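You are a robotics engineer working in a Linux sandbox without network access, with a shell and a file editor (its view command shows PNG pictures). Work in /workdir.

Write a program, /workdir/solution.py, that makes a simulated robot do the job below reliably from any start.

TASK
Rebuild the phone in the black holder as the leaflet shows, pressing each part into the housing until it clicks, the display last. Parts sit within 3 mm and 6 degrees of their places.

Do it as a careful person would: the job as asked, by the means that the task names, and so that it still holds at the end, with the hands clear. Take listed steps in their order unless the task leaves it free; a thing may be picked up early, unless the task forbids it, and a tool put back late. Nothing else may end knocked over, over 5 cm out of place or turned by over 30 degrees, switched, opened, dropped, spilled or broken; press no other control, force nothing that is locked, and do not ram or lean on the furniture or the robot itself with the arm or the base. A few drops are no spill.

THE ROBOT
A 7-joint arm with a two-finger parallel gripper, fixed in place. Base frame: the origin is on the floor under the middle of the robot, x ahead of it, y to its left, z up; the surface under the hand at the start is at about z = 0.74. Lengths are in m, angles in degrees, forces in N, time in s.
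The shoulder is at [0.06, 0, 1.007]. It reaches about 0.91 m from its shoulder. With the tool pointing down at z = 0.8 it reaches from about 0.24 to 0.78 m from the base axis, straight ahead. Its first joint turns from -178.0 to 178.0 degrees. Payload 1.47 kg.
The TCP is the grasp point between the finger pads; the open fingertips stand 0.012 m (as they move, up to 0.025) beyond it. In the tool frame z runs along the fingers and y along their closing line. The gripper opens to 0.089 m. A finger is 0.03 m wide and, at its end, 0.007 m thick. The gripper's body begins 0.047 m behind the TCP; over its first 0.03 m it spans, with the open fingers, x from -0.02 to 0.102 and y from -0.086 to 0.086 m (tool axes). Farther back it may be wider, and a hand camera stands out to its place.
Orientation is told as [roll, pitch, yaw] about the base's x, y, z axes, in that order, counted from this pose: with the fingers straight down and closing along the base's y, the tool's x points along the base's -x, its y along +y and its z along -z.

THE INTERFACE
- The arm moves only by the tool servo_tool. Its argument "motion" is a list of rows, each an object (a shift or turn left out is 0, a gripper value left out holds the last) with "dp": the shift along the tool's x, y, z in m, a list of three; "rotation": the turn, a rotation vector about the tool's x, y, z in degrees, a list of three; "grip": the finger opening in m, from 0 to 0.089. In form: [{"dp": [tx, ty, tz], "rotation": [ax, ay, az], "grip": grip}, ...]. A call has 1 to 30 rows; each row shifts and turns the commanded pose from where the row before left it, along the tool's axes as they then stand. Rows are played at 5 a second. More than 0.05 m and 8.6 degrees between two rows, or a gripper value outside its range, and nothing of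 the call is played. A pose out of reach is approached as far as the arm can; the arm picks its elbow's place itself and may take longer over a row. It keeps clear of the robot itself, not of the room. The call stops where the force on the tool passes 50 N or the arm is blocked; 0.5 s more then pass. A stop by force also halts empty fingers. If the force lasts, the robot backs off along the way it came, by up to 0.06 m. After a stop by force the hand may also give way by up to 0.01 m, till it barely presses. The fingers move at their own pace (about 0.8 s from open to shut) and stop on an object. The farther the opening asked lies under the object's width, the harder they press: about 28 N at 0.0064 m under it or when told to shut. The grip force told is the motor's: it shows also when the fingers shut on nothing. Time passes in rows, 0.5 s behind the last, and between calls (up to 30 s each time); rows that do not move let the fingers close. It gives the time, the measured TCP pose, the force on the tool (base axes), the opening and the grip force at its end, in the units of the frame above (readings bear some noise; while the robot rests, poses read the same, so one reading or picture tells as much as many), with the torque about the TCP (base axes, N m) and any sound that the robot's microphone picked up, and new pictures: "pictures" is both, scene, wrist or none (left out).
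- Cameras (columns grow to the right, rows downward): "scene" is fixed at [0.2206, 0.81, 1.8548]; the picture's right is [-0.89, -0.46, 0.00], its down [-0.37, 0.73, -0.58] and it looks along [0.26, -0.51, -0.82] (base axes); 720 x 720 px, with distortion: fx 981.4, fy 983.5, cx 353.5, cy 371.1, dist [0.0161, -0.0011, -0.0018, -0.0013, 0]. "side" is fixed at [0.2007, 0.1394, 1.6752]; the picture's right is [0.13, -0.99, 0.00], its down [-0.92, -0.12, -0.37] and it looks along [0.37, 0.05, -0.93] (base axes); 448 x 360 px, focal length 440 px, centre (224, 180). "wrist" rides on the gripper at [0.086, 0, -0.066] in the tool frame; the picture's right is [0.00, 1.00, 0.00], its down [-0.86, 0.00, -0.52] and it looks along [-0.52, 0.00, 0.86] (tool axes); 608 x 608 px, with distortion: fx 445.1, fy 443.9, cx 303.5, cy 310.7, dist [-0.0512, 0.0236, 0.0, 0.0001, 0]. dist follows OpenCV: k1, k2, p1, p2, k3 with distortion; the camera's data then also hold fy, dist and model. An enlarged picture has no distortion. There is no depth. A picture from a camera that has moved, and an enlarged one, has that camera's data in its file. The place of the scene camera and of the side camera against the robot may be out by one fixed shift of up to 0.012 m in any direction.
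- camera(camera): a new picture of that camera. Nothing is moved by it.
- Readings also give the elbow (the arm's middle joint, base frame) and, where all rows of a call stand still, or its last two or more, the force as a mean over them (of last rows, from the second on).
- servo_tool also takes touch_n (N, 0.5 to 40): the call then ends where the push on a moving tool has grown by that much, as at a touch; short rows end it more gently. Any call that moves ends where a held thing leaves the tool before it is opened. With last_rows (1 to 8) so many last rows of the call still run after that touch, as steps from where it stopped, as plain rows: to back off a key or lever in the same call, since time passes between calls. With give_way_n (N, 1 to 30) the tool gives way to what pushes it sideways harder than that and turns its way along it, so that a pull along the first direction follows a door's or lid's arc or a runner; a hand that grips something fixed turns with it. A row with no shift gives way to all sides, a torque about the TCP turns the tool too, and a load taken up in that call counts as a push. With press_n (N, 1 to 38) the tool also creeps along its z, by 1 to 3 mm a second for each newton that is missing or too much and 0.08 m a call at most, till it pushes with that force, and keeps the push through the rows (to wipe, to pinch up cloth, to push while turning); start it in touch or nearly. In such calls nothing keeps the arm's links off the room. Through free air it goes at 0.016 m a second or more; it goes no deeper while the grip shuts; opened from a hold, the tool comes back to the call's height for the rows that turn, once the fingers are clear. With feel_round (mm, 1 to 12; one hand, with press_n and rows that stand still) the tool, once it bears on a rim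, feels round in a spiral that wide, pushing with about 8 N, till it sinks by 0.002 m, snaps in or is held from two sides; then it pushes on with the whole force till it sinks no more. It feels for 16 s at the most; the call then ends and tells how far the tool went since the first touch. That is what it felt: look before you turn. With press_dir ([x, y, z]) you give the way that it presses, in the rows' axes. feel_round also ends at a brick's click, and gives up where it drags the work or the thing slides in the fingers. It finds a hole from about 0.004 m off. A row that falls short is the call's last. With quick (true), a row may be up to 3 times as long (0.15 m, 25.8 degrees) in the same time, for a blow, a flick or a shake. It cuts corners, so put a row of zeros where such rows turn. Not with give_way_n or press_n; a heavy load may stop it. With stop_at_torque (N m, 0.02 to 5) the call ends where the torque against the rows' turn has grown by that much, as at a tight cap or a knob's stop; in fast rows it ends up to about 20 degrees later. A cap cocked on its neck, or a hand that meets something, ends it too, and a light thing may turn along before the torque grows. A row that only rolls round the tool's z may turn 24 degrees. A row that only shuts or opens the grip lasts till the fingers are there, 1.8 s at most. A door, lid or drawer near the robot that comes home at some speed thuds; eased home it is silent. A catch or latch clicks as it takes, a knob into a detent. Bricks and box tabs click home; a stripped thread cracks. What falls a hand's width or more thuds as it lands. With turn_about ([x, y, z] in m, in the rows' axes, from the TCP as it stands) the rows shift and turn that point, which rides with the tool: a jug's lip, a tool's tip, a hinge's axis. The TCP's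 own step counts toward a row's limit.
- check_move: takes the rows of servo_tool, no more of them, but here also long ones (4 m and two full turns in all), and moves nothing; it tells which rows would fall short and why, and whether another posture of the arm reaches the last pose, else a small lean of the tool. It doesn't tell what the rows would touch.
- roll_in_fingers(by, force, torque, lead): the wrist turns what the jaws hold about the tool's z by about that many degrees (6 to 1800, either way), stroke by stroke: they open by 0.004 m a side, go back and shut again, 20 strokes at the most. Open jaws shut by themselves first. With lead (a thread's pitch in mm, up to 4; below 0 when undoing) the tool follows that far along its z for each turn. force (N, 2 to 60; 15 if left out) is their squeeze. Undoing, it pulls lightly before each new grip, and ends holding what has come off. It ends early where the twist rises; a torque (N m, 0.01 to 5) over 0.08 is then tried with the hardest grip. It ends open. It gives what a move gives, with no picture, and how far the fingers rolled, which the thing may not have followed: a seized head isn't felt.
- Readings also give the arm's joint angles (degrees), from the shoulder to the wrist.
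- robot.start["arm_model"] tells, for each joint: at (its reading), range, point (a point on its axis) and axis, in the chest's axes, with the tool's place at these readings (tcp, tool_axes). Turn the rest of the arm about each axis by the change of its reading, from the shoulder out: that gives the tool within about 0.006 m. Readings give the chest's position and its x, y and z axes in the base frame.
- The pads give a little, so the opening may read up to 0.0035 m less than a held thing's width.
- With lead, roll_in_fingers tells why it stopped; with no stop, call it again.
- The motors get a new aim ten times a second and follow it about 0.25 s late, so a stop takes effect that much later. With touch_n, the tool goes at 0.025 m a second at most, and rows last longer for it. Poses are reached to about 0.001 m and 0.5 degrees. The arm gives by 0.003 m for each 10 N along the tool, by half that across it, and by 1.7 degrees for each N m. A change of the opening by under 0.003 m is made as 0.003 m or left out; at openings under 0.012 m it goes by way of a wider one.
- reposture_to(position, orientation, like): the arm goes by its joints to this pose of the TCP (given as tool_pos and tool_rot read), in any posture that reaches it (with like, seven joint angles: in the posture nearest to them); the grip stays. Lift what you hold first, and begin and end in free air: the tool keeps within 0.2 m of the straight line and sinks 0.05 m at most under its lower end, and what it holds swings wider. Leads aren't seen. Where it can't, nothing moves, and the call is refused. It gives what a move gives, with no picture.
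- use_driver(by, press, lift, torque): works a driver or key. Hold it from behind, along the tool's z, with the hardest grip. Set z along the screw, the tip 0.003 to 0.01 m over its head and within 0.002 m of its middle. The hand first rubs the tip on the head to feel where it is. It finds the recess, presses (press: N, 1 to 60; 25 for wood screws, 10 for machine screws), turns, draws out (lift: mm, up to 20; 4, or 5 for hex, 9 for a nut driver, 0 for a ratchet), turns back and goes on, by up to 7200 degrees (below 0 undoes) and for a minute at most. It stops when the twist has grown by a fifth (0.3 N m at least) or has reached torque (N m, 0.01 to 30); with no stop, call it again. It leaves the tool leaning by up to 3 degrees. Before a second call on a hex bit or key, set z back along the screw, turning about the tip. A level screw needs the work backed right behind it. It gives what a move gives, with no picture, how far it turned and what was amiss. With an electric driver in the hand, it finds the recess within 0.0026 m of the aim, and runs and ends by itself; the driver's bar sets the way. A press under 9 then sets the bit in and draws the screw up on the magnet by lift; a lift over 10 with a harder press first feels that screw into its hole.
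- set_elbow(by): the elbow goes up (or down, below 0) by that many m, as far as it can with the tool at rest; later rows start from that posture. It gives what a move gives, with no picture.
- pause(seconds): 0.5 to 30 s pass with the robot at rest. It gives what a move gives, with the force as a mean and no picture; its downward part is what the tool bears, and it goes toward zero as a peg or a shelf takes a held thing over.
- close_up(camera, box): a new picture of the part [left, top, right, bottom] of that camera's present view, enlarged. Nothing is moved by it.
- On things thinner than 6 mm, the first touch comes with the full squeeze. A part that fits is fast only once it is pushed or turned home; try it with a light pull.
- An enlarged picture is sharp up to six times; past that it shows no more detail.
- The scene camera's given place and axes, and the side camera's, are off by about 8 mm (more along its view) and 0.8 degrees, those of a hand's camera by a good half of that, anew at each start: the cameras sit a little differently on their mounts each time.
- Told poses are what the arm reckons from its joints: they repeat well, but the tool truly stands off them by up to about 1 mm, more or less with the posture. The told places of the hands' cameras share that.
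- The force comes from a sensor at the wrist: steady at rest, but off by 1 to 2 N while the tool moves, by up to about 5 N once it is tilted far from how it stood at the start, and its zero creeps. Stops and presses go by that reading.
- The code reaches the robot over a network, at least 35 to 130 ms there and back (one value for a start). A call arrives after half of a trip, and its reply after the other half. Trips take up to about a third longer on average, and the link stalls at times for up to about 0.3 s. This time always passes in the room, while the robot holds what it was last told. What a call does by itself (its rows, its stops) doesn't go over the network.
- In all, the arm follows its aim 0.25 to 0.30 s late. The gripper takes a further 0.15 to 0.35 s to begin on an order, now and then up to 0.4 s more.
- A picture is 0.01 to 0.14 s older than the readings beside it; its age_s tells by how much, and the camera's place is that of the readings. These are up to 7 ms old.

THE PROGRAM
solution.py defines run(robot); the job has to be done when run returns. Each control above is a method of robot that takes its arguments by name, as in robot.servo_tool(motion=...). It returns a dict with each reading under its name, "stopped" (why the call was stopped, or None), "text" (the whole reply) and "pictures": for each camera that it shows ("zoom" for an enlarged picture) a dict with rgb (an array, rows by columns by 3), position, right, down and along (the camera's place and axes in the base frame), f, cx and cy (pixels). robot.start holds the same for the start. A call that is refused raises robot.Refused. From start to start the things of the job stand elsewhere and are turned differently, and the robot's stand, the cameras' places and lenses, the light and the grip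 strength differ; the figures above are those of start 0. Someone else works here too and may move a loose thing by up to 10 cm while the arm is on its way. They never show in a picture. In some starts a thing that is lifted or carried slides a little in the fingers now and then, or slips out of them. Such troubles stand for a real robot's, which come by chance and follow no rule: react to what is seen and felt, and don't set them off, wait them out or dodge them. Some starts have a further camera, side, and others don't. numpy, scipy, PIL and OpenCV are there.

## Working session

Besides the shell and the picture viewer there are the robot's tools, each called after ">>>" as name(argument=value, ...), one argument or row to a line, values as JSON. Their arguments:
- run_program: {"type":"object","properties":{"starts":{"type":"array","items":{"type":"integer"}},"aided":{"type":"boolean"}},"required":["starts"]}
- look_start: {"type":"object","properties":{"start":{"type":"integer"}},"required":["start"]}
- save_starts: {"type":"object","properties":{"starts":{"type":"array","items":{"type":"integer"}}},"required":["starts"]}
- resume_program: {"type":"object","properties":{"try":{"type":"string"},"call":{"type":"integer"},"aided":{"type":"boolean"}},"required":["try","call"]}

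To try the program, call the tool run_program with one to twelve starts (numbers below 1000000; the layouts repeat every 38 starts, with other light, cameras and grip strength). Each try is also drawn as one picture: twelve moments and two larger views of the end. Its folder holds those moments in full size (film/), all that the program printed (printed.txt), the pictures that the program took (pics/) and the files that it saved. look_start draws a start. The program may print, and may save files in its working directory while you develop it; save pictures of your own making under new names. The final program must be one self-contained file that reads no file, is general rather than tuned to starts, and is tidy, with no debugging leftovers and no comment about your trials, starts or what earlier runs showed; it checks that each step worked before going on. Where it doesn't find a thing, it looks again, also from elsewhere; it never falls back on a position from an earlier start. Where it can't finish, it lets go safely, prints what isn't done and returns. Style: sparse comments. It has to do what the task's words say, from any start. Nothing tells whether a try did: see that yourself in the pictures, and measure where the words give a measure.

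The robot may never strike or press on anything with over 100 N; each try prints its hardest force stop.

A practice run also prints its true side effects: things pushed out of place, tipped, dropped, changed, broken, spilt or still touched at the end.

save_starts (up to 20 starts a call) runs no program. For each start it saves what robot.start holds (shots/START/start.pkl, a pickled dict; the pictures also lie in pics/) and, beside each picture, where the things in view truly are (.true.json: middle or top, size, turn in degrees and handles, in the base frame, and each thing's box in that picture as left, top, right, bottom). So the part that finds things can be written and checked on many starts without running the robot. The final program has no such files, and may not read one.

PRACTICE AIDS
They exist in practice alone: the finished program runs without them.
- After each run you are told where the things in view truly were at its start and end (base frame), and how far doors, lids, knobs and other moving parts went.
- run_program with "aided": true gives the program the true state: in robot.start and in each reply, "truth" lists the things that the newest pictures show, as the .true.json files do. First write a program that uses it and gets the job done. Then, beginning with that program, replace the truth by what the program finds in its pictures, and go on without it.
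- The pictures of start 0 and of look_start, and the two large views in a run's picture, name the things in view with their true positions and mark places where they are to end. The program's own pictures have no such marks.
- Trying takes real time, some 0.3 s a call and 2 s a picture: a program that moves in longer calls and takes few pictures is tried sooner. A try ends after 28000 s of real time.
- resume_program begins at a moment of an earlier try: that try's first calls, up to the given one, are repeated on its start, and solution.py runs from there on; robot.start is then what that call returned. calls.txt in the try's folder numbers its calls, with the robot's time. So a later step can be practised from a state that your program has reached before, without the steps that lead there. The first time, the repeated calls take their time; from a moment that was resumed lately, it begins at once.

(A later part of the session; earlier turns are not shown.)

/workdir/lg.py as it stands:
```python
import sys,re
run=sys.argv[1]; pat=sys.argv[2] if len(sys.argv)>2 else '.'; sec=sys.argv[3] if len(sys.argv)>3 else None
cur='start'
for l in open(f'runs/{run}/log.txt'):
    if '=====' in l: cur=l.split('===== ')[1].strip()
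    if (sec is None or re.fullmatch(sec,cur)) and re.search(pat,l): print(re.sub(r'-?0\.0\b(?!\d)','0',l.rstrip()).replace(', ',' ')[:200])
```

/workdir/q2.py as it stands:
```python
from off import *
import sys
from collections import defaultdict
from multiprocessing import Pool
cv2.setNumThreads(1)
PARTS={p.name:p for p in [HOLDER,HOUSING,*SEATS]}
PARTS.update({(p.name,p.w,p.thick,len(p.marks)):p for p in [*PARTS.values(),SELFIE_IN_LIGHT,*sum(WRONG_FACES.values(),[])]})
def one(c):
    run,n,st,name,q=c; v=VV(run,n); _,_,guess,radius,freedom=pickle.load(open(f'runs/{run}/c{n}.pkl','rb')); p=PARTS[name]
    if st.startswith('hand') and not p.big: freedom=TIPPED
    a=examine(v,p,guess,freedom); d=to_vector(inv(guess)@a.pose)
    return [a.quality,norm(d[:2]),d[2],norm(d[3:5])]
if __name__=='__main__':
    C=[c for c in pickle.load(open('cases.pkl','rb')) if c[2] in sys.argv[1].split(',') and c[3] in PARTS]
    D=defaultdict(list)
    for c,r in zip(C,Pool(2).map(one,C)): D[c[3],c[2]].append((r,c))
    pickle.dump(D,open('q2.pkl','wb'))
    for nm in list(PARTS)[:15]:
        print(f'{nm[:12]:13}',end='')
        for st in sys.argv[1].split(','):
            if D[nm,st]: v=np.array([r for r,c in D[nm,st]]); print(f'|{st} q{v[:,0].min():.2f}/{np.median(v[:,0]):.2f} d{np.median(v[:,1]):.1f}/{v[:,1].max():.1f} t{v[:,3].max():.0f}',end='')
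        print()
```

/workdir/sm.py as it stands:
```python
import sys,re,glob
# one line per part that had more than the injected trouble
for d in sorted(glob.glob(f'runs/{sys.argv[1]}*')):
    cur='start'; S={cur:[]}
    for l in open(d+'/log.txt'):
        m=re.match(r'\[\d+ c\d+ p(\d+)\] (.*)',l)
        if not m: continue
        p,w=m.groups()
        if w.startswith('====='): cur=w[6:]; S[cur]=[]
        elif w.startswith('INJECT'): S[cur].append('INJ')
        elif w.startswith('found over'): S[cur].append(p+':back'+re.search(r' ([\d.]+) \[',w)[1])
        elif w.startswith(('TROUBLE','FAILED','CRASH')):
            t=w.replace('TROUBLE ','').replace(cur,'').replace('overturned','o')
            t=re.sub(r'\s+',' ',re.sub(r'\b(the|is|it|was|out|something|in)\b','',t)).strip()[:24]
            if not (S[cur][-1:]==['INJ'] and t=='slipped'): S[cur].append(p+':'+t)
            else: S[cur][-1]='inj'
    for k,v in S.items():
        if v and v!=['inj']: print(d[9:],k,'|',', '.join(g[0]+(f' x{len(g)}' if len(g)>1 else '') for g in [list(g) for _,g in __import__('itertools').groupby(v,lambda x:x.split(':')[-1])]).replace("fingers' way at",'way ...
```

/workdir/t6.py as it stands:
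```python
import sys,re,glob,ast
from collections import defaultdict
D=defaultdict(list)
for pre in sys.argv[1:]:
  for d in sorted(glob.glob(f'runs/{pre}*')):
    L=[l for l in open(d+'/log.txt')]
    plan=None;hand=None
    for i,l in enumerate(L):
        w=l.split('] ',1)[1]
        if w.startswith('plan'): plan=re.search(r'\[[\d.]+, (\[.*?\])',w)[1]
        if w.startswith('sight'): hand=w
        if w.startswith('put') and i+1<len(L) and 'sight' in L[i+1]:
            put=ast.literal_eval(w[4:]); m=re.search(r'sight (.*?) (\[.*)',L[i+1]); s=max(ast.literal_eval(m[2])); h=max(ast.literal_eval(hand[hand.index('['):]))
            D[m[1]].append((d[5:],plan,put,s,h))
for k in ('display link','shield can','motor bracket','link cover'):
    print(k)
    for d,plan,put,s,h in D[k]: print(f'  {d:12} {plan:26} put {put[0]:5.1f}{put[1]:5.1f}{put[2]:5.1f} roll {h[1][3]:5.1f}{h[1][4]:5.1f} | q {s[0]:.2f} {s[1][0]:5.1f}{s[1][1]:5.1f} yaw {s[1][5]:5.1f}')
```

>>> run_program(
  starts=[22,23,24,25,26,27,28,31,32,33,34,36],
)

```text
start 22: the program ran to its end; ended at 885 s after 638 calls; force stops 0; side effects: none; picture: runs/042_start22/film.png
truly, at the start (base frame, m): phone housing middle [0.672, 0.204, 0.755], turned -85.0 degrees; main board middle [0.669, 0.359, 0.754], turned -85.0 degrees; flat battery middle [0.585, 0.334, 0.751], turned 96.0 degrees; main camera middle [0.73, -0.129, 0.754], turned -90.0 degrees; earpiece middle [0.66, -0.122, 0.754], turned -100.0 degrees; selfie camera middle [0.724, -0.183, 0.754], turned -101.0 degrees; loudspeaker middle [0.583, -0.034, 0.754], turned -91.0 degrees; charging module middle [0.576, -0.103, 0.754], turned -102.0 degrees; vibration motor middle [0.655, -0.177, 0.754], turned -96.0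 degrees; shield can middle [0.548, 0.187, 0.753], turned -83.0 degrees; display link middle [0.545, 0.242, 0.753], turned -92.0 degrees; link cover middle [0.542, 0.297, 0.752], turned -84.0 degrees; motor bracket middle [0.539, 0.357, 0.752], turned -90.0 degrees; display panel middle [0.708, -0.044, 0.752], turned -98.0 degrees; green wide plug middle [0.482, -0.463, 0.744], turned -90.0 degrees; green usb cable middle [0.402, -0.485, 0.742]
truly, at the end (base frame, m): phone housing middle [0.66, 0.09, 0.757], turned -90.0 degrees; main board middle [0.663, 0.072, 0.758], turned -90.0 degrees; flat battery middle [0.663, 0.101, 0.758], turned -90.0 degrees; main camera middle [0.714, 0.07, 0.758], turned -92.0 degrees; earpiece middle [0.715, 0.091, 0.758], turned -92.0 degrees; loudspeaker middle [0.609, 0.073, 0.758], turned -90.0 degrees; charging module middle [0.609, 0.094, 0.758], turned -90.0 degrees; shield can middle [0.655, 0.072, 0.76], turned -90.0 degrees; link cover middle [0.691, 0.072, 0.761], turned -90.0 degrees; motor bracket middle [0.609, 0.101, 0.76], turned -89.0 degrees; display panel middle [0.66, 0.09, 0.762], turned -89.0 degrees; small parts board middle [0.657, -0.101, 0.746], turned -96.0 degrees; large parts board middle [0.623, 0.276, 0.746], turned -87.0 degrees; phone leaflet middle [0.914, 0.018, 0.873], turned -93.0 degrees
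Trying again: the earpiece slipped out.
The phone is rebuilt.

start 23: the program ran to its end; ended at 833 s after 638 calls; force stops 0; side effects: none; picture: runs/042_start23/film.png
truly, at the start (base frame, m): phone housing middle [0.621, 0.331, 0.755], turned -65.0 degrees; main board middle [0.565, 0.475, 0.754], turned -65.0 degrees; flat battery middle [0.361, 0.413, 0.744], turned 70.0 degrees; main camera middle [0.663, -0.077, 0.754], turned -106.0 degrees; earpiece middle [0.598, -0.051, 0.754], turned -116.0 degrees; selfie camera middle [0.643, -0.128, 0.754], turned -117.0 degrees; loudspeaker middle [0.549, 0.055, 0.754], turned -107.0 degrees; charging module middle [0.523, -0.01, 0.754], turned -118.0 degrees; vibration motor middle [0.578, -0.102, 0.754], turned -112.0 degrees; shield can middle [0.51, 0.273, 0.753], turned -63.0 degrees; display link middle [0.488, 0.323, 0.753], turned -72.0 degrees; link cover middle [0.467, 0.374, 0.752], turned -64.0 degrees; motor bracket middle [0.443, 0.429, 0.752], turned -71.0 degrees; display panel middle [0.666, 0.01, 0.752], turned -114.0 degrees; green wide plug middle [0.432, -0.363, 0.744], turned -90.0 degrees; green narrow plug middle [0.432, -0.407, 0.744], turned -90.0 degrees
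truly, at the end (base frame, m): phone housing middle [0.61, 0.19, 0.757], turned -90.0 degrees; main board middle [0.612, 0.173, 0.758], turned -90.0 degrees; flat battery middle [0.612, 0.202, 0.758], turned -90.0 degrees; main camera middle [0.663, 0.171, 0.758], turned -91.0 degrees; earpiece middle [0.665, 0.191, 0.758], turned -91.0 degrees; loudspeaker middle [0.558, 0.173, 0.758], turned -91.0 degrees; charging module middle [0.558, 0.194, 0.758], turned -90.0 degrees; shield can middle [0.604, 0.173, 0.76], turned -90.0 degrees; display link middle [0.64, 0.173, 0.759], turned -85.0 degrees; link cover middle [0.64, 0.173, 0.761], turned -90.0 degrees; motor bracket middle [0.558, 0.201, 0.76], turned -90.0 degrees; display panel middle [0.61, 0.19, 0.762], turned -90.0 degrees; large parts board middle [0.55, 0.382, 0.746], turned -67.0 degrees; small parts board middle [0.601, -0.03, 0.746], turned -112.0 degrees; phone leaflet middle [0.873, 0.222, 0.873], turned -90.0 degrees
The phone is rebuilt.

start 24: the program ran to its end; ended at 873 s after 649 calls; force stops 0; side effects: none; picture: runs/042_start24/film.png
truly, at the start (base frame, m): phone housing middle [0.682, 0.403, 0.755], turned -59.0 degrees; main board middle [0.611, 0.541, 0.754], turned -60.0 degrees; flat battery middle [0.592, 0.473, 0.751], turned -16.0 degrees; main camera middle [0.725, 0.034, 0.754], turned -89.0 degrees; earpiece middle [0.656, 0.04, 0.754], turned -99.0 degrees; selfie camera middle [0.72, -0.021, 0.754], turned -100.0 degrees; loudspeaker middle [0.578, 0.127, 0.754], turned -90.0 degrees; charging module middle [0.572, 0.058, 0.754], turned -101.0 degrees; vibration motor middle [0.651, -0.015, 0.754], turned -95.0 degrees; shield can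 middle [0.577, 0.334, 0.753], turned -57.0 degrees; display link middle [0.55, 0.382, 0.753], turned -66.0 degrees; link cover middle [0.524, 0.43, 0.752], turned -58.0 degrees; motor bracket middle [0.495, 0.483, 0.752], turned -65.0 degrees; display panel middle [0.703, 0.118, 0.752], turned -97.0 degrees
truly, at the end (base frame, m): phone housing middle [0.66, 0.24, 0.757], turned -90.0 degrees; main board middle [0.662, 0.222, 0.758], turned -90.0 degrees; flat battery middle [0.662, 0.251, 0.758], turned -90.0 degrees; loudspeaker middle [0.608, 0.223, 0.758], turned -90.0 degrees; charging module middle [0.608, 0.244, 0.758], turned -90.0 degrees; shield can middle [0.654, 0.222, 0.76], turned -90.0 degrees; link cover middle [0.69, 0.222, 0.761], turned -90.0 degrees; motor bracket middle [0.608, 0.251, 0.76], turned -89.0 degrees; display panel middle [0.66, 0.24, 0.762], turned -90.0 degrees; small parts board middle [0.653, 0.06, 0.746], turned -95.0 degrees; large parts board middle [0.606, 0.447, 0.746], turned -61.0 degrees; phone leaflet middle [0.923, 0.192, 0.873], turned -93.0 degrees
The phone is rebuilt.

start 25: the program ran to its end; ended at 881 s after 657 calls; force stops 0; side effects: none; picture: runs/042_start25/film.png
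truly, at the start (base frame, m): phone housing middle [0.59, 0.342, 0.755], turned -69.0 degrees; main board middle [0.543, 0.49, 0.754], turned -69.0 degrees; flat battery middle [0.604, 0.14, 0.756], turned -6.0 degrees; main camera middle [0.7, -0.025, 0.754], turned -84.0 degrees; earpiece middle [0.63, -0.025, 0.754], turned -94.0 degrees; selfie camera middle [0.7, -0.08, 0.754], turned -95.0 degrees; loudspeaker middle [0.545, 0.055, 0.754], turned -85.0 degrees; charging module middle [0.545, -0.015, 0.754], turned -96.0 degrees; vibration motor middle [0.63, -0.08, 0.754], turned -90.0 degrees; shield can middle [0.475, 0.291, 0.753], turned -67.0 degrees; display link middle [0.457, 0.343, 0.753], turned -76.0 degrees; link cover middle [0.439, 0.395, 0.752], turned -68.0 degrees; motor bracket middle [0.419, 0.451, 0.752], turned -75.0 degrees; display panel middle [0.67, 0.057, 0.752], turned -92.0 degrees; large parts board middle [0.523, 0.398, 0.746], turned -71.0 degrees; small parts board middle [0.625, -0.005, 0.746], turned -90.0 degrees
truly, at the end (base frame, m): phone housing middle [0.61, 0.19, 0.757], turned -90.0 degrees; main board middle [0.612, 0.172, 0.758], turned -90.0 degrees; flat battery middle [0.612, 0.201, 0.758], turned -90.0 degrees; main camera middle [0.663, 0.171, 0.758], turned -90.0 degrees; earpiece middle [0.665, 0.191, 0.758], turned -90.0 degrees; loudspeaker middle [0.558, 0.173, 0.758], turned -91.0 degrees; charging module middle [0.558, 0.194, 0.758], turned -89.0 degrees; shield can middle [0.604, 0.173, 0.76], turned -91.0 degrees; display link middle [0.64, 0.172, 0.759], turned -73.0 degrees; link cover middle [0.64, 0.172, 0.761], turned -90.0 degrees; motor bracket middle [0.558, 0.201, 0.76], turned -90.0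 degrees; display panel middle [0.61, 0.19, 0.762], turned -90.0 degrees; small parts board middle [0.625, -0.005, 0.746], turned -90.0 degrees; phone leaflet middle [0.868, 0.153, 0.873], turned -91.0 degrees; large parts board middle [0.522, 0.398, 0.746], turned -71.0 degrees
Trying again: the display link did not go in.
Trying again: the display link is not where it was seen.
Trying again: the display link clicked in as it was gripped.
Trying again: the shield can slipped out.
The phone is rebuilt.
The display link clicked in, but was not seen to sit straight.

start 26: the program ran to its end; ended at 850 s after 636 calls; force stops 0; side effects: none; picture: runs/042_start26/film.png
truly, at the start (base frame, m): phone housing middle [0.35, -0.513, 0.755], turned -157.0 degrees; main board middle [0.497, -0.464, 0.754], turned -157.0 degrees; flat battery middle [0.445, -0.385, 0.751], turned 166.0 degrees; main camera middle [-0.015, -0.539, 0.754], turned 173.0 degrees; earpiece middle [0.001, -0.47, 0.754], turned 163.0 degrees; selfie camera middle [-0.069, -0.526, 0.754], turned 162.0 degrees; loudspeaker middle [0.098, -0.406, 0.754], turned 172.0 degrees; charging module middle [0.03, -0.39, 0.754], turned 161.0 degrees; vibration motor middle [-0.053, -0.458, 0.754], turned 167.0 degrees; shield can middle [0.297, -0.4, 0.753], turned -155.0 degrees; display link middle [0.348, -0.38, 0.753], turned -164.0 degrees; link cover middle [0.4, -0.361, 0.752], turned -156.0 degrees; motor bracket middle [0.456, -0.34, 0.752], turned -163.0 degrees; display panel middle [0.072, -0.528, 0.752], turned 165.0 degrees; small parts board middle [0.021, -0.47, 0.746], turned 167.0 degrees; large parts board middle [0.405, -0.445, 0.746], turned -159.0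 degrees
truly, at the end (base frame, m): phone housing middle [0.19, -0.56, 0.757], turned -180.0 degrees; main board middle [0.172, -0.562, 0.758], turned -180.0 degrees; flat battery middle [0.201, -0.562, 0.758], turned -180.0 degrees; main camera middle [0.17, -0.613, 0.758], turned 180.0 degrees; earpiece middle [0.191, -0.615, 0.758], turned -179.0 degrees; loudspeaker middle [0.173, -0.508, 0.758], turned -180.0 degrees; charging module middle [0.194, -0.508, 0.758], turned -178.0 degrees; shield can middle [0.172, -0.554, 0.76], turned 180.0 degrees; link cover middle [0.172, -0.59, 0.761], turned 180.0 degrees; motor bracket middle [0.201, -0.508, 0.76], turned -180.0 degrees; display panel middle [0.19, -0.56, 0.762], turned 180.0 degrees; phone leaflet middle [0.208, -0.799, 0.873], turned -175.0 degrees; small parts board middle [0.021, -0.47, 0.746], turned 167.0 degrees; large parts board middle [0.405, -0.445, 0.746], turned -159.0 degrees
The phone is rebuilt.

start 27: the program ran to its end; ended at 884 s after 690 calls; force stops 0; side effects: none; picture: runs/042_start27/film.png
truly, at the start (base frame, m): phone housing middle [0.647, 0.352, 0.755], turned -67.0 degrees; main board middle [0.596, 0.498, 0.754], turned -67.0 degrees; flat battery middle [0.586, 0.487, 0.757], turned 79.0 degrees; main camera middle [0.681, -0.008, 0.754], turned -61.0 degrees; earpiece middle [0.617, -0.036, 0.754], turned -71.0 degrees; selfie camera middle [0.703, -0.058, 0.754], turned -72.0 degrees; loudspeaker middle [0.507, 0.004, 0.754], turned -62.0 degrees; charging module middle [0.535, -0.06, 0.754], turned -73.0 degrees; vibration motor middle [0.639, -0.086, 0.754], turned -67.0 degrees; shield can middle [0.534, 0.298, 0.753],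 turned -65.0 degrees; display link middle [0.514, 0.349, 0.753], turned -74.0 degrees; link cover middle [0.494, 0.401, 0.752], turned -66.0 degrees; motor bracket middle [0.473, 0.457, 0.752], turned -73.0 degrees; display panel middle [0.621, 0.055, 0.752], turned -69.0 degrees; large parts board middle [0.578, 0.406, 0.746], turned -69.0 degrees
truly, at the end (base frame, m): phone housing middle [0.66, 0.19, 0.757], turned -90.0 degrees; main board middle [0.662, 0.172, 0.758], turned -90.0 degrees; flat battery middle [0.662, 0.201, 0.758], turned -90.0 degrees; main camera middle [0.713, 0.17, 0.759], turned -90.0 degrees; earpiece middle [0.715, 0.191, 0.758], turned -91.0 degrees; loudspeaker middle [0.608, 0.173, 0.758], turned -90.0 degrees; charging module middle [0.608, 0.194, 0.758], turned -90.0 degrees; shield can middle [0.654, 0.172, 0.76], turned -89.0 degrees; link cover middle [0.69, 0.172, 0.761], turned -89.0 degrees; motor bracket middle [0.608, 0.201, 0.76], turned -89.0 degrees; display panel middle [0.66, 0.19, 0.762], turned -90.0 degrees; phone leaflet middle [0.912, 0.157, 0.873], turned -86.0 degrees; small parts board middle [0.605, -0.019, 0.746], turned -67.0 degrees; large parts board middle [0.578, 0.406, 0.746], turned -69.0 degrees
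Trying again: the display link did not go in.
The phone is rebuilt.

start 28: the program ran to its end; ended at 852 s after 648 calls; force stops 0; side effects: none; picture: runs/042_start28/film.png
truly, at the start (base frame, m): phone housing middle [0.712, 0.338, 0.755], turned -58.0 degrees; main board middle [0.64, 0.475, 0.754], turned -58.0 degrees; flat battery middle [0.626, 0.501, 0.751], turned 110.0 degrees; main camera middle [0.718, -0.121, 0.754], turned -91.0 degrees; earpiece middle [0.648, -0.112, 0.754], turned -101.0 degrees; selfie camera middle [0.71, -0.176, 0.754], turned -102.0 degrees; loudspeaker middle [0.574, -0.022, 0.754], turned -92.0 degrees; charging module middle [0.565, -0.092, 0.754], turned -103.0 degrees; vibration motor middle [0.641, -0.167, 0.754], turned -97.0 degrees; shield can middle [0.608, 0.267, 0.753], turned -56.0 degrees; display link middle [0.581, 0.315, 0.753], turned -65.0 degrees; link cover middle [0.554, 0.363, 0.752], turned -57.0 degrees; motor bracket middle [0.524, 0.415, 0.752], turned -64.0 degrees; display panel middle [0.698, -0.036, 0.752], turned -99.0 degrees; phone clip middle [0.566, 0.588, 0.788], turned -90.0 degrees; red button middle [0.57, 0.636, 0.749], turned -90.0 degrees
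truly, at the end (base frame, m): phone housing middle [0.66, 0.14, 0.757], turned -90.0 degrees; main board middle [0.662, 0.122, 0.758], turned -90.0 degrees; flat battery middle [0.662, 0.151, 0.758], turned -90.0 degrees; main camera middle [0.713, 0.121, 0.758], turned -91.0 degrees; earpiece middle [0.715, 0.141, 0.758], turned -90.0 degrees; loudspeaker middle [0.608, 0.123, 0.758], turned -89.0 degrees; charging module middle [0.608, 0.144, 0.758], turned -91.0 degrees; shield can middle [0.654, 0.122, 0.76], turned -90.0 degrees; display link middle [0.69, 0.122, 0.759], turned -88.0 degrees; link cover middle [0.69, 0.122, 0.761], turned -90.0 degrees; motor bracket middle [0.608, 0.151, 0.76], turned -90.0 degrees; display panel middle [0.66, 0.14, 0.762], turned -90.0 degrees; phone leaflet middle [0.924, 0.148, 0.873], turned -90.0 degrees; small parts board middle [0.646, -0.092, 0.746], turned -97.0 degrees; large parts board middle [0.636, 0.381, 0.746], turned -60.0 degrees
The phone is rebuilt.

start 31: the program ran to its end; ended at 833 s after 617 calls; force stops 0; side effects: none; picture: runs/042_start31/film.png
truly, at the start (base frame, m): phone housing middle [0.643, 0.179, 0.755], turned -96.0 degrees; main board middle [0.669, 0.332, 0.754], turned -96.0 degrees; flat battery middle [0.641, 0.393, 0.745], turned 92.0 degrees; main camera middle [0.662, -0.214, 0.754], turned -87.0 degrees; earpiece middle [0.592, -0.211, 0.754], turned -97.0 degrees; selfie camera middle [0.659, -0.269, 0.754], turned -98.0 degrees; loudspeaker middle [0.511, -0.126, 0.754], turned -88.0 degrees; charging module middle [0.508, -0.196, 0.754], turned -99.0 degrees; vibration motor middle [0.589, -0.266, 0.754], turned -93.0 degrees; shield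 can middle [0.517, 0.187, 0.753], turned -94.0 degrees; display link middle [0.525, 0.241, 0.753], turned -103.0 degrees; link cover middle [0.532, 0.296, 0.752], turned -95.0 degrees; motor bracket middle [0.541, 0.355, 0.752], turned -102.0 degrees; display panel middle [0.636, -0.131, 0.752], turned -95.0 degrees; phone clip middle [0.566, 0.488, 0.788], turned -90.0 degrees; red button middle [0.57, 0.536, 0.749], turned -90.0 degrees
truly, at the end (base frame, m): phone housing middle [0.66, 0.04, 0.757], turned -90.0 degrees; main board middle [0.662, 0.022, 0.758], turned -90.0 degrees; flat battery middle [0.662, 0.051, 0.758], turned -90.0 degrees; main camera middle [0.713, 0.021, 0.758], turned -90.0 degrees; earpiece middle [0.715, 0.041, 0.758], turned -90.0 degrees; loudspeaker middle [0.608, 0.023, 0.758], turned -90.0 degrees; charging module middle [0.608, 0.044, 0.758], turned -92.0 degrees; shield can middle [0.654, 0.022, 0.76], turned -90.0 degrees; link cover middle [0.69, 0.023, 0.761], turned -90.0 degrees; motor bracket middle [0.608, 0.051, 0.76], turned -89.0 degrees; display panel middle [0.66, 0.04, 0.762], turned -89.0 degrees; phone leaflet middle [0.876, 0.025, 0.873], turned -88.0 degrees; large parts board middle [0.608, 0.26, 0.746], turned -98.0 degrees; small parts board middle [0.588, -0.19, 0.746], turned -93.0 degrees
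Trying again: the display link is not where it was seen.
The phone is rebuilt.

start 32: the program ran to its end; ended at 827 s after 654 calls; force stops 0; side effects: none; picture: runs/042_start32/film.png
truly, at the start (base frame, m): phone housing middle [0.336, -0.584, 0.755], turned -155.0 degrees; main board middle [0.481, -0.529, 0.754], turned -155.0 degrees; flat battery middle [0.348, -0.388, 0.746], turned 0.0 degrees; main camera middle [-0.013, -0.557, 0.754], turned -174.0 degrees; earpiece middle [-0.013, -0.487, 0.754], turned 176.0 degrees; selfie camera middle [-0.068, -0.557, 0.754], turned 175.0 degrees; loudspeaker middle [0.067, -0.402, 0.754], turned -175.0 degrees; charging module middle [-0.003, -0.402, 0.754], turned 174.0 degrees; vibration motor middle [-0.068, -0.487, 0.754], turned 180.0 degrees; shield can middle [0.278, -0.473, 0.753], turned -153.0 degrees; display link middle [0.329, -0.452, 0.753], turned -163.0 degrees; link cover middle [0.38, -0.431, 0.752], turned -154.0 degrees; motor bracket middle [0.436, -0.408, 0.752], turned -162.0 degrees; display panel middle [0.069, -0.527, 0.752], turned 178.0 degrees; small parts board middle [0.007, -0.482, 0.746], turned 180.0 degrees; large parts board middle [0.388, -0.514, 0.746], turned -157.0 degrees
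truly, at the end (base frame, m): phone housing middle [0.19, -0.56, 0.757], turned 180.0 degrees; main board middle [0.172, -0.562, 0.758], turned 180.0 degrees; flat battery middle [0.201, -0.562, 0.758], turned 180.0 degrees; main camera middle [0.17, -0.613, 0.758], turned 178.0 degrees; earpiece middle [0.191, -0.615, 0.758], turned 179.0 degrees; loudspeaker middle [0.173, -0.508, 0.758], turned -179.0 degrees; charging module middle [0.194, -0.508, 0.758], turned 180.0 degrees; shield can middle [0.172, -0.554, 0.76], turned -180.0 degrees; link cover middle [0.172, -0.59, 0.761], turned -179.0 degrees; motor bracket middle [0.201, -0.508, 0.76], turned 180.0 degrees; display panel middle [0.19, -0.56, 0.762], turned -180.0 degrees; small parts board middle [0.007, -0.482, 0.746], turned 180.0 degrees; phone leaflet middle [0.238, -0.806, 0.873], turned -177.0 degrees; large parts board middle [0.388, -0.514, 0.746], turned -157.0 degrees
Trying again: the battery is not where it was seen.
Trying again: the battery slipped out.
Trying again: the battery did not go in.
The phone is rebuilt.

start 33: the program ran to its end; ended at 1002 s after 738 calls; force stops 0; side effects: none; picture: runs/042_start33/film.png
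truly, at the start (base frame, m): phone housing middle [0.63, 0.393, 0.755], turned -101.0 degrees; main board middle [0.671, 0.542, 0.754], turned -101.0 degrees; flat battery middle [0.513, 0.524, 0.753], turned 14.0 degrees; main camera middle [0.657, 0.029, 0.754], turned -98.0 degrees; earpiece middle [0.59, 0.046, 0.754], turned -108.0 degrees; selfie camera middle [0.644, -0.025, 0.754], turned -109.0 degrees; loudspeaker middle [0.527, 0.144, 0.754], turned -99.0 degrees; charging module middle [0.51, 0.076, 0.754], turned -110.0 degrees; vibration motor middle [0.576, -0.007, 0.754], turned -104.0 degrees; shield can middle [0.506, 0.412, 0.753], turned -99.0 degrees; display link middle [0.519, 0.465, 0.753], turned -108.0 degrees; link cover middle [0.531, 0.519, 0.755], turned -100.0 degrees; motor bracket middle [0.546, 0.577, 0.752], turned -107.0 degrees; display panel middle [0.648, 0.116, 0.752], turned -106.0 degrees; green wide plug middle [0.482, -0.313, 0.744], turned -90.0 degrees; small parts board middle [0.59, 0.067, 0.746], turned -104.0 degrees
truly, at the end (base frame, m): phone housing middle [0.66, 0.24, 0.757], turned -90.0 degrees; main board middle [0.662, 0.222, 0.758], turned -90.0 degrees; flat battery middle [0.662, 0.251, 0.758], turned -90.0 degrees; main camera middle [0.713, 0.22, 0.758], turned -89.0 degrees; earpiece middle [0.715, 0.241, 0.758], turned -89.0 degrees; loudspeaker middle [0.608, 0.223, 0.758], turned -90.0 degrees; charging module middle [0.608, 0.244, 0.758], turned -90.0 degrees; shield can middle [0.654, 0.222, 0.76], turned -90.0 degrees; link cover middle [0.69, 0.222, 0.761], turned -89.0 degrees; motor bracket middle [0.608, 0.251, 0.76], turned -89.0 degrees; display panel middle [0.66, 0.24, 0.762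], turned -90.0 degrees; small parts board middle [0.59, 0.067, 0.746], turned -104.0 degrees; phone leaflet middle [0.922, 0.336, 0.873], turned -86.0 degrees; large parts board middle [0.604, 0.476, 0.746], turned -103.0 degrees
Trying again: the battery slipped out.
Trying again: the shield can did not go in.
Trying again: the shield can slipped out.
Trying again: the shield can did not go in.
The phone is rebuilt.

start 34: the program ran to its end; ended at 854 s after 661 calls; force stops 0; side effects: none; picture: runs/042_start34/film.png
truly, at the start (base frame, m): phone housing middle [0.371, -0.56, 0.755], turned -162.0 degrees; main board middle [0.521, -0.523, 0.754], turned -162.0 degrees; flat battery middle [0.62, -0.407, 0.742], turned 9.0 degrees; main camera middle [0.028, -0.564, 0.754], turned -167.0 degrees; earpiece middle [0.019, -0.494, 0.754], turned -177.0 degrees; selfie camera middle [-0.027, -0.571, 0.754], turned -178.0 degrees; loudspeaker middle [0.087, -0.4, 0.754], turned -168.0 degrees; charging module middle [0.017, -0.409, 0.754], turned -179.0 degrees; vibration motor middle [-0.036, -0.502, 0.754], turned -173.0 degrees; shield can middle [0.327, -0.442, 0.753], turned -160.0 degrees; display link middle [0.38, -0.427, 0.753], turned -169.0 degrees; link cover middle [0.433, -0.412, 0.752], turned -161.0 degrees; motor bracket middle [0.491, -0.396, 0.752], turned -168.0 degrees; display panel middle [0.105, -0.523, 0.752], turned -175.0 degrees
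truly, at the end (base frame, m): phone housing middle [0.24, -0.56, 0.757], turned 180.0 degrees; main board middle [0.222, -0.562, 0.758], turned 180.0 degrees; flat battery middle [0.251, -0.562, 0.758], turned 180.0 degrees; earpiece middle [0.241, -0.615, 0.758], turned 180.0 degrees; loudspeaker middle [0.223, -0.508, 0.758], turned 179.0 degrees; charging module middle [0.244, -0.508, 0.758], turned 179.0 degrees; shield can middle [0.222, -0.554, 0.76], turned 179.0 degrees; link cover middle [0.222, -0.59, 0.761], turned -180.0 degrees; motor bracket middle [0.251, -0.508, 0.76], turned -180.0 degrees; display panel middle [0.24, -0.56, 0.762], turned 180.0 degrees; large parts board middle [0.431, -0.496, 0.746], turned -164.0 degrees; small parts board middle [0.038, -0.487, 0.746], turned -172.0 degrees; phone leaflet middle [0.192, -0.827, 0.873], turned -179.0 degrees
Trying again: the battery slipped out.
The phone is rebuilt.

start 36: the program ran to its end; ended at 909 s after 667 calls; force stops 0; side effects: none; picture: runs/042_start36/film.png
truly, at the start (base frame, m): phone housing middle [0.616, 0.344, 0.755], turned -88.0 degrees; main board middle [0.622, 0.5, 0.754], turned -87.0 degrees; flat battery middle [0.673, 0.451, 0.752], turned -156.0 degrees; main camera middle [0.741, 0.044, 0.754], turned -74.0 degrees; earpiece middle [0.672, 0.031, 0.754], turned -84.0 degrees; selfie camera middle [0.751, -0.01, 0.754], turned -85.0 degrees; loudspeaker middle [0.575, 0.095, 0.754], turned -75.0 degrees; charging module middle [0.587, 0.026, 0.754], turned -86.0 degrees; vibration motor middle [0.682, -0.023, 0.754], turned -80.0 degrees; shield can middle [0.491, 0.335, 0.753], turned -86.0 degrees; display link middle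 [0.491, 0.39, 0.753], turned -95.0 degrees; link cover middle [0.492, 0.445, 0.752], turned -87.0 degrees; motor bracket middle [0.492, 0.505, 0.752], turned -94.0 degrees; display panel middle [0.697, 0.119, 0.752], turned -82.0 degrees; small parts board middle [0.664, 0.05, 0.746], turned -80.0 degrees; large parts board middle [0.572, 0.42, 0.746], turned -90.0 degrees
truly, at the end (base frame, m): phone housing middle [0.66, 0.24, 0.757], turned -90.0 degrees; main board middle [0.662, 0.222, 0.758], turned -90.0 degrees; flat battery middle [0.662, 0.251, 0.758], turned -90.0 degrees; main camera middle [0.714, 0.22, 0.758], turned -91.0 degrees; earpiece middle [0.715, 0.241, 0.758], turned -91.0 degrees; loudspeaker middle [0.608, 0.223, 0.758], turned -91.0 degrees; charging module middle [0.608, 0.244, 0.758], turned -88.0 degrees; shield can middle [0.654, 0.222, 0.76], turned -91.0 degrees; link cover middle [0.69, 0.222, 0.761], turned -91.0 degrees; motor bracket middle [0.608, 0.251, 0.76], turned -91.0 degrees; display panel middle [0.66, 0.24, 0.762], turned -90.0 degrees; small parts board middle [0.664, 0.05, 0.746], turned -80.0 degrees; large parts board middle [0.572, 0.42, 0.746], turned -90.0 degrees; phone leaflet middle [0.925, 0.209, 0.873], turned -89.0 degrees
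The phone is rebuilt.
```

```bash
cd /workdir; sed -i "s/L=\[l for l in open(d+'\/log.txt')\]/L=[l for l in open(d+'\/log.txt') if 'eased' not in l]/" t6.py; python t6.py 042; python sm.py 042; for s in 23 25 27; do python lg.py 042_start$s . 'display link' | tail -n +5| head -15 | cut -c1-130; done
```

```text
display link
  042_start22  [180, -5.0, 36, 1, 10]     put   0.1  0.5  2.0 roll   0.8 -2.0 | q 1.00   0.2  0.3 yaw   1.6
  042_start23  [180, -5.0, 36, 1, 10]     put   0.0  0.1  1.9 roll   0.0 -2.4 | q 0.97  -0.4  0.0 yaw   4.6
  042_start24  [180, -5.0, 36, 1, 10]     put   0.3 -0.4  2.3 roll   1.2 -2.2 | q 1.00   0.4  0.6 yaw  -2.9
  042_start25  [180, -5.0, 36, 1, 10]     put  -0.1  0.3  1.9 roll   0.4 -2.4 | q 1.00  -0.0  0.3 yaw   6.2
  042_start26  [180, -5.0, 36, 1, 10]     put   0.6  0.3  1.7 roll  -0.1 -2.2 | q 0.85   0.5 -0.2 yaw   5.1
  042_start27  [180, -5.0, 36, 1, 10]     put   0.4  0.1  3.2 roll   0.4 -1.9 | q 1.00   0.5 -0.7 yaw   8.2
  042_start27  [180, 5.0, 36, 1, 5]       put  -0.1 -0.0  2.4 roll  -0.0 -0.6 | q 0.96   0.2  0.2 yaw   4.4
  042_start28  [180, -5.0, 36, 1, 10]     put   0.6  0.1  2.6 roll   1.0 -1.2 | q 1.00   0.3  0.3 yaw   1.6
  042_start31  [180, -5.0, 24, 1, 10]     put  -0.3  0.7  2.7 roll  -0.3 -2.0 | q 1.00   0.1  0.9 yaw  -0.7
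  042_start32  [180, -5.0, 36, 1, 10]     put   0.1 -0.1  2.4 roll  -0.2 -2.0 | q 0.69   0.2  0.2 yaw   2.5
  042_start33  [180, -5.0, 24, 1, 10]     put  -0.1 -0.1  2.1 roll   3.0 -0.5 | q 1.00   0.1  0.7 yaw   2.3
  042_start34  [180, -5.0, 36, 1, 10]     put   0.3  0.2  2.6 roll  -0.2 -3.2 | q 1.00   0.3 -0.2 yaw  -0.5
  042_start36  [180, -5.0, 24, 1, 10]     put   0.1  0.6  1.6 roll   4.3  0.2 | q 1.00  -0.6 -0.1 yaw   2.6
shield can
  042_start22  [90, 0, 0, 1, 10]          put  -0.2 -0.6  3.1 roll  -0.2 -0.1 | q 1.00  -0.1 -0.3 yaw   0.4
  042_start23  [90, 0, 0, 1, 10]          put  -0.4 -0.3  2.8 roll   0.0  0.1 | q 1.00  -0.3 -0.4 yaw   0.1
  042_start24  [90, 0, 0, 1, 10]          put   0.2 -0.1  3.1 roll  -0.1  1.8 | q 1.00  -0.6 -0.1 yaw  -0.3
  042_start26  [90, 0, 0, 1, 10]          put   0.4  0.2  3.1 roll  -0.3  0.3 | q 1.00  -0.1 -0.3 yaw  -0.2
  042_start27  [90, 0, 0, 1, 10]          put   0.3  0.4  2.3 roll   0.1  0.4 | q 1.00   0.6  0.2 yaw   1.6
  042_start28  [180, 0, 6, 1, 10]         put  -0.1  0.3  1.4 roll  -0.2 -0.0 | q 1.00   0.3 -0.0 yaw   0.0
  042_start31  [90, 0, 0, 1, 10]          put   0.5  0.1  2.5 roll  -0.1 -0.5 | q 1.00   0.4 -0.3 yaw  -0.1
  042_start32  [90, 0, 0, 1, 10]          put   0.4  0.3  3.0 roll   0.0  0.0 | q 1.00   0.0 -0.4 yaw   0.5
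  042_start33  [90, 0, 0, 1, 10]          put   0.2 -0.6  2.5 roll  -0.5  0.1 | q 0.81  -0.1  0.5 yaw   0.2
  042_start33  [0, 0, 30, 1, 10]          put  -0.2  0.7  1.6 roll  -0.6 -0.1 | q 1.00  -0.3  0.2 yaw  -0.2
  042_start34  [90, 0, 0, 1, 10]          put   0.3 -0.1  3.3 roll  -0.0  0.4 | q 1.00   0.1 -0.3 yaw  -0.3
  042_start36  [90, 0, 0, 1, 10]          put   0.2  0.4  3.2 roll  -0.1  2.7 | q 1.00  -0.1  0.4 yaw  -0.5
motor bracket
  042_start22  [0, 0, 0, 1, 10]           put   0.1 -0.0  2.7 roll   0.1 -0.1 | q 0.91   0.1  0.2 yaw   0.4
  042_start23  [0, 0, 0, 1, 10]           put   0.1 -0.1  4.1 roll  -1.7 -0.9 | q 0.95  -0.5  0.7 yaw   0.1
  042_start24  [0, 0, 0, 1, 10]           put   0.5  0.3  3.2 roll   2.1 -0.5 | q 0.92  -0.2  0.2 yaw   0.6
  042_start25  [0, 0, 0, 1, 10]           put  -0.3  0.0  3.9 roll  -0.4 -0.9 | q 0.89  -0.4  0.3 yaw   0.2
  042_start26  [0, 0, 0, 1, 10]           put  -0.1  0.2  3.5 roll  -1.8 -0.2 | q 0.91  -0.4  0.8 yaw  -0.2
  042_start27  [0, 0, 0, 1, 10]           put  -0.1  0.1  3.4 roll   0.7 -1.0 | q 0.92  -0.5  0.3 yaw   1.2
  042_start28  [0, 0, 6, 1, 10]           put   0.2  0.9  3.1 roll  -3.3 -0.7 | q 0.94  -0.5  0.7 yaw   0.3
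  042_start31  [0, 0, 0, 1, 10]           put  -0.1 -0.4  3.1 roll  -0.8 -0.5 | q 0.89  -0.8  0.9 yaw   0.4
  042_start32  [0, 0, 0, 1, 10]           put   0.1  0.1  3.3 roll   1.2 -0.9 | q 0.91  -0.2  1.3 yaw  -0.2
  042_start33  [180, 0, 18, 1, 10]        put  -0.2  0.9  2.5 roll  -4.8  1.0 | q 0.89   0.2  0.8 yaw   1.5
  042_start34  [0, 0, 0, 1, 10]           put  -0.6  0.4  3.1 roll  -0.8 -0.4 | q 0.91  -0.6  0.6 yaw  -0.1
  042_start36  [90, 0, 0, 1, 10]          put   0.2  0.9  3.7 roll  -0.0 -0.2 | q 0.95  -0.1 -0.3 yaw  -0.7
link cover
  042_start22  [180, 0, 0, 1, 10]         put  -0.0 -0.2  3.1 roll   0.2 -0.8 | q 0.98   0.5  0.0 yaw   0.1
  042_start23  [180, 0, 0, 1, 10]         put  -0.1 -0.3  3.1 roll  -0.9  0.8 | q 0.99   0.2 -0.3 yaw   0.6
  042_start24  [180, 0, 0, 1, 10]         put   0.0  0.5  3.1 roll   1.4  0.4 | q 0.94   0.7  0.4 yaw  -0.1
  042_start25  [180, 0, 0, 1, 10]         put   0.1  0.3  3.7 roll   0.0  1.3 | q 0.96   0.5  0.0 yaw  -0.3
  042_start26  [180, 0, 0, 1, 10]         put   0.5  0.1  3.1 roll   1.6  0.4 | q 0.98   0.3  0.0 yaw  -0.6
  042_start27  [180, 0, 0, 1, 10]         put   0.1 -0.6  2.6 roll   0.6  0.8 | q 1.00   0.3 -0.0 yaw   1.1
  042_start28  [180, 0, 0, 1, 10]         put  -0.0 -0.2  3.3 roll   0.3  1.0 | q 1.00   0.4  0.0 yaw   0.1
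  042_start31  [180, 0, 0, 1, 10]         put  -0.1  0.2  3.7 roll  -0.3  0.8 | q 0.96   0.7  0.2 yaw   0.1
  042_start32  [180, 0, 0, 1, 10]         put  -0.1  0.5  3.2 roll   0.4  0.2 | q 0.94   0.5  0.5 yaw   0.8
  042_start33  [180, 0, 0, 1, 10]         put   0.3  0.4  2.9 roll   0.2  0.5 | q 0.91   0.9  0.3 yaw   1.1
  042_start34  [180, 0, 0, 1, 10]         put  -0.1 -0.1  3.8 roll   2.0  0.2 | q 1.00   0.3  0.3 yaw   0.3
  042_start36  [180, 0, 0, 1, 10]         put   0.1 -0.2  3.0 roll  -0.1  0.5 | q 1.00   0.6  0.4 yaw  -0.9
start22 earpiece | 58:slipped
start25 display link | 104:did not go, 105:gone, 109:clicked as gripped
start25 shield can | 115:slipped
start27 display link | 111:did not go
start31 display link | 91:gone
start32 survey | 26:battery gone
start32 battery | 46:slipped, 48:did not go
start33 battery | 52:slipped
start33 shield can | 119:did not go, 121:slipped, 123:did not go
start34 battery | 44:slipped
[551 c427 p99] plan display link [9.42 [180 -5.0 36 1 10]] [486.81 323.69 752.28 0 0 -71.85]
[554 c430 p100] sight display link [[1.0 [0.13 0.11 0 0 0 0.44]]]
[559 c433 p100] depth 3.08 1.84 [1.17 0.06 0.84]
[564 c437 p101] sight display link [[0.75 [-0.41 -1.23 0.1 0.14 -3.65 2.03]]]
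[569 c441 p102] phone [0.34 0.26 -0.33 0 0 -0.09] 0.99 0.66
[569 c442 p103] sight display link [[0.73 [0.71 0.17 0.08 0.22 -3.15 1.88]]]
[569 c442 p103] over [0.43 0.05 7.42 -0.16 0 0.27]
[574 c446 p104] sight display link [[0.69 [-0.22 0.1 0.05 0.01 -2.44 1.74]]]
[574 c446 p104] over [-0.08 0.23 5.75 -0.08 -0.1 0.02]
[576 c447 p104] put [0.02 0.13 1.95 -0.08 -0.1 0.02]
[579 c449 p104] eased [0.45 -0.05] [0.07 -0.32 0.23]
[580 c451 p105] sight display link [[0.97 [-0.43 0.04 0 0 0 4.61]]]
[590 c457 p105] felt 1.16
[590 c457 p105] push [0.15 0.37 0 -0.05 0 0.03] [0.7 0.8 0.8] True
[568 c435 p97] plan display link [9.4 [180 -5.0 36 1 10]] [456.2 343.2 752.66 0 0 -76.02]
[571 c438 p98] sight display link [[0.96 [0.03 0.38 0 0 0 -0.09]]]
[577 c442 p98] depth 2.95 1.71 [-0.57 -0.38 -0.88]
[582 c446 p99] sight display link [[0.57 [-0.02 -0.69 0.07 0.57 -2.93 3.01]]]
[587 c450 p100] phone [-0.46 -0.28 -0.26 0 0 -0.14] 0.99 0.66
[587 c451 p101] sight display link [[0.6 [0 -0.13 0.1 0.6 -2.31 2.82]]]
[587 c451 p101] over [0.24 0.41 8.2 0.08 0 0.32]
[589 c453 p102] sight display link [[0.62 [0.06 -0.02 0.06 0.38 -2.41 2.72]]]
[589 c453 p102] over [-0.25 -0.05 5.56 0.08 0 -0.18]
[591 c454 p102] put [-0.05 0.35 1.86 0.08 0 -0.18]
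[594 c457 p103] sight display link [[1.0 [0 0.29 0 0 0 6.24]]]
[600 c461 p104] sight housing [[0.91 [0.56 0.06 -0.03 0 0 -0.02]]]
[600 c461 p104] TROUBLE the display link did not go in
[602 c463 p104] plan display link [9.26 [180 5.0 36 1 10]] [639.77 172.84 759.73 0 0 -84.25]
[607 c466 p105] sight display link [[0.42 [-0.35 -0.29 2.32 0 0 0.23]] [0.42 [-0.35 -0.29 2.32 0 0 0.23]] [0.42 [-2.37 -0.3 2.39 0
[567 c437 p101] plan display link [9.42 [180 -5.0 36 1 10]] [513.22 349.63 752.94 0 0 -73.24]
[570 c440 p102] sight display link [[1.0 [-0.15 0 0 0 0 0.14]]]
[576 c444 p102] depth 3.24 2.0 [0.96 0.21 0.5]
[580 c448 p103] sight display link [[0.81 [-0.55 -0.88 0.11 0.58 -2.22 4.25]]]
[586 c452 p104] phone [1.04 0.2 -0.88 0 0 -0.13] 0.95 0.63
[586 c453 p105] sight display link [[0.77 [-0.13 -0.36 0 0.3 -1.52 3.78]]]
[586 c453 p105] over [-1.16 -0.79 9.52 0.32 0 0.28]
[590 c457 p106] sight display link [[0.69 [0.08 0.11 0.07 0.24 -2.28 3.83]]]
[590 c457 p106] over [0.2 0.57 6.3 0.32 0 -0.22]
[591 c459 p107] sight display link [[0.78 [0.12 0.03 0.07 0.79 -1.77 3.94]]]
[591 c459 p107] over [0.19 0.49 6.46 0.32 0 -0.22]
[593 c461 p108] sight display link [[0.74 [-0.17 -0.03 0.01 1.01 -1.26 3.97]]]
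[593 c461 p108] over [-0.54 -0.22 6.52 -0.08 0.3 0.28]
[595 c464 p109] sight display link [[0.78 [0.17 -0.02 0.07 0.41 -1.88 3.77]]]
[595 c464 p109] over [0.52 0.05 6.08 0 -0.4 -0.18]
```

```bash
cd /workdir && python q5.py 042_start25 98 99 102 103 105 042_start27 109 042_start31 91 042_start33 118; python lg.py 042_start33 . 'shield can' | sed -n 10,40p | cut -c1-150
```

```text
042_start25 98 ('display link', 15, 2, 1) 0.96 [ 0.03  0.38  0.    0.   -0.   -0.09]
042_start25 99 ('display link', 15, 2, 1) 0.56 [-0.02 -0.69  0.08  0.61 -2.92  3.02]
042_start25 102 ('display link', 15, 2, 1) 0.61 [ 0.06 -0.02  0.06  0.38 -2.4   2.72]
042_start25 103 ('display link', 15, 2, 1) 1.0 [-0.    0.29  0.    0.   -0.    6.26]
042_start25 105 ('display link', 15, 2, 1) 0.46 [-0.36 -0.29  2.35  0.   -0.    0.33]
042_start27 109 ('display link', 15, 2, 1) 0.76 [ 0.17 -0.01  0.07  0.51 -1.9   3.8 ]
042_start31 91 ('display link', 15, 2, 1) 0.39 [-1.14  0.21  0.01 -0.   -0.    0.08]
042_start33 118 ('shield can', 16, 2.6, 8) 0.82 [-0.05  0.5  -0.    0.   -0.    0.21]
[697 c518 p116] sight shield can [[0.72 [-0.25 0.42 0.02 -0.49 0.1 1.18]]]
[697 c518 p116] over [1.21 -0.23 7.66 0 0.1 -0.24]
[700 c521 p117] sight shield can [[0.71 [0.07 -0.42 0.07 -0.49 0.11 1.14]]]
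[700 c521 p117] over [-0.02 -0.42 5.83 0 0.1 -0.24]
[702 c522 p117] put [0.18 -0.56 2.53 -0.1 0.1 -0.24]
[704 c525 p118] sight shield can [[0.81 [-0.06 0.5 0 0 0 0.23]]]
[710 c528 p118] felt 0.26
[719 c535 p118] push [1.05 -0.01 0.6 0.25 0.62 -0.01] [-6.31 -1.82 27.14] False
[726 c541 p119] sight housing [[0.83 [0.66 -0.59 0.23 0 0 -0.17]]]
[726 c541 p119] TROUBLE the shield can did not go in
[728 c543 p119] plan shield can [10.03 [180 0 6 1 5]] [655.0 223.2 760.64 0 0 -88.78]
[734 c546 p120] sight shield can [[0.72 [1.59 -1.01 -1.69 0 0 -0.4]]]
[734 c546 p120] plan shield can [10.03 [180 0 6 1 5]] [654.01 222.87 760.87 0 0 -89.18]
[737 c549 p121] sight shield can [[0.67 [-0.11 -0.03 0 0 0 0.09]]]
[750 c557 p121] depth 2.01 0.13 [-0.1 -0.08 6.22]
[755 c561 p121] TROUBLE the shield can slipped out
[758 c564 p122] sight shield can [[0.89 [-2.21 -3.64 0 0 0 0.5]]]
[762 c567 p123] sight housing [[0.9 [-0.01 0.11 -0.11 0 0 -0.15]]]
[762 c567 p123] TROUBLE the shield can did not go in
[765 c569 p123] plan shield can [8.18 [0 0 -6 1 10]] [650.2 224.64 760.87 0 0 -88.68]
[772 c572 p124] sight shield can [[1.0 [-0.42 1.02 -1.56 0 0 0.13]]]
[780 c575 p124] touch 0.29 0.15
[780 c576 p124] plan shield can [17.02 [0 0 30 1 10]] [651.22 224.84 759.6 0 0 -88.55]
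[789 c583 p125] sight shield can [[1.0 [0.26 -0.18 0 0 0 -0.33]]]
[803 c592 p125] depth 2.99 1.57 [0.63 0.79 1.94]
[807 c596 p126] sight shield can [[0.98 [1.2 0.69 -0.22 -0.56 -0.19 -0.17]]]
[811 c600 p127] phone [0.44 0.21 -0.26 0 0 -0.16] 1.0 0.32
[811 c601 p128] sight shield can [[0.98 [0.06 0.07 0.05 -0.59 -0.11 -0.12]]]
[811 c601 p128] over [0.05 0.19 7.93 -0.09 0 0.05]
[812 c603 p129] sight shield can [[0.98 [-0.19 0.31 -0.08 -0.58 -0.14 -0.14]]]
[812 c603 p129] over [-0.14 0.21 5.95 -0.09 0 0.05]
```

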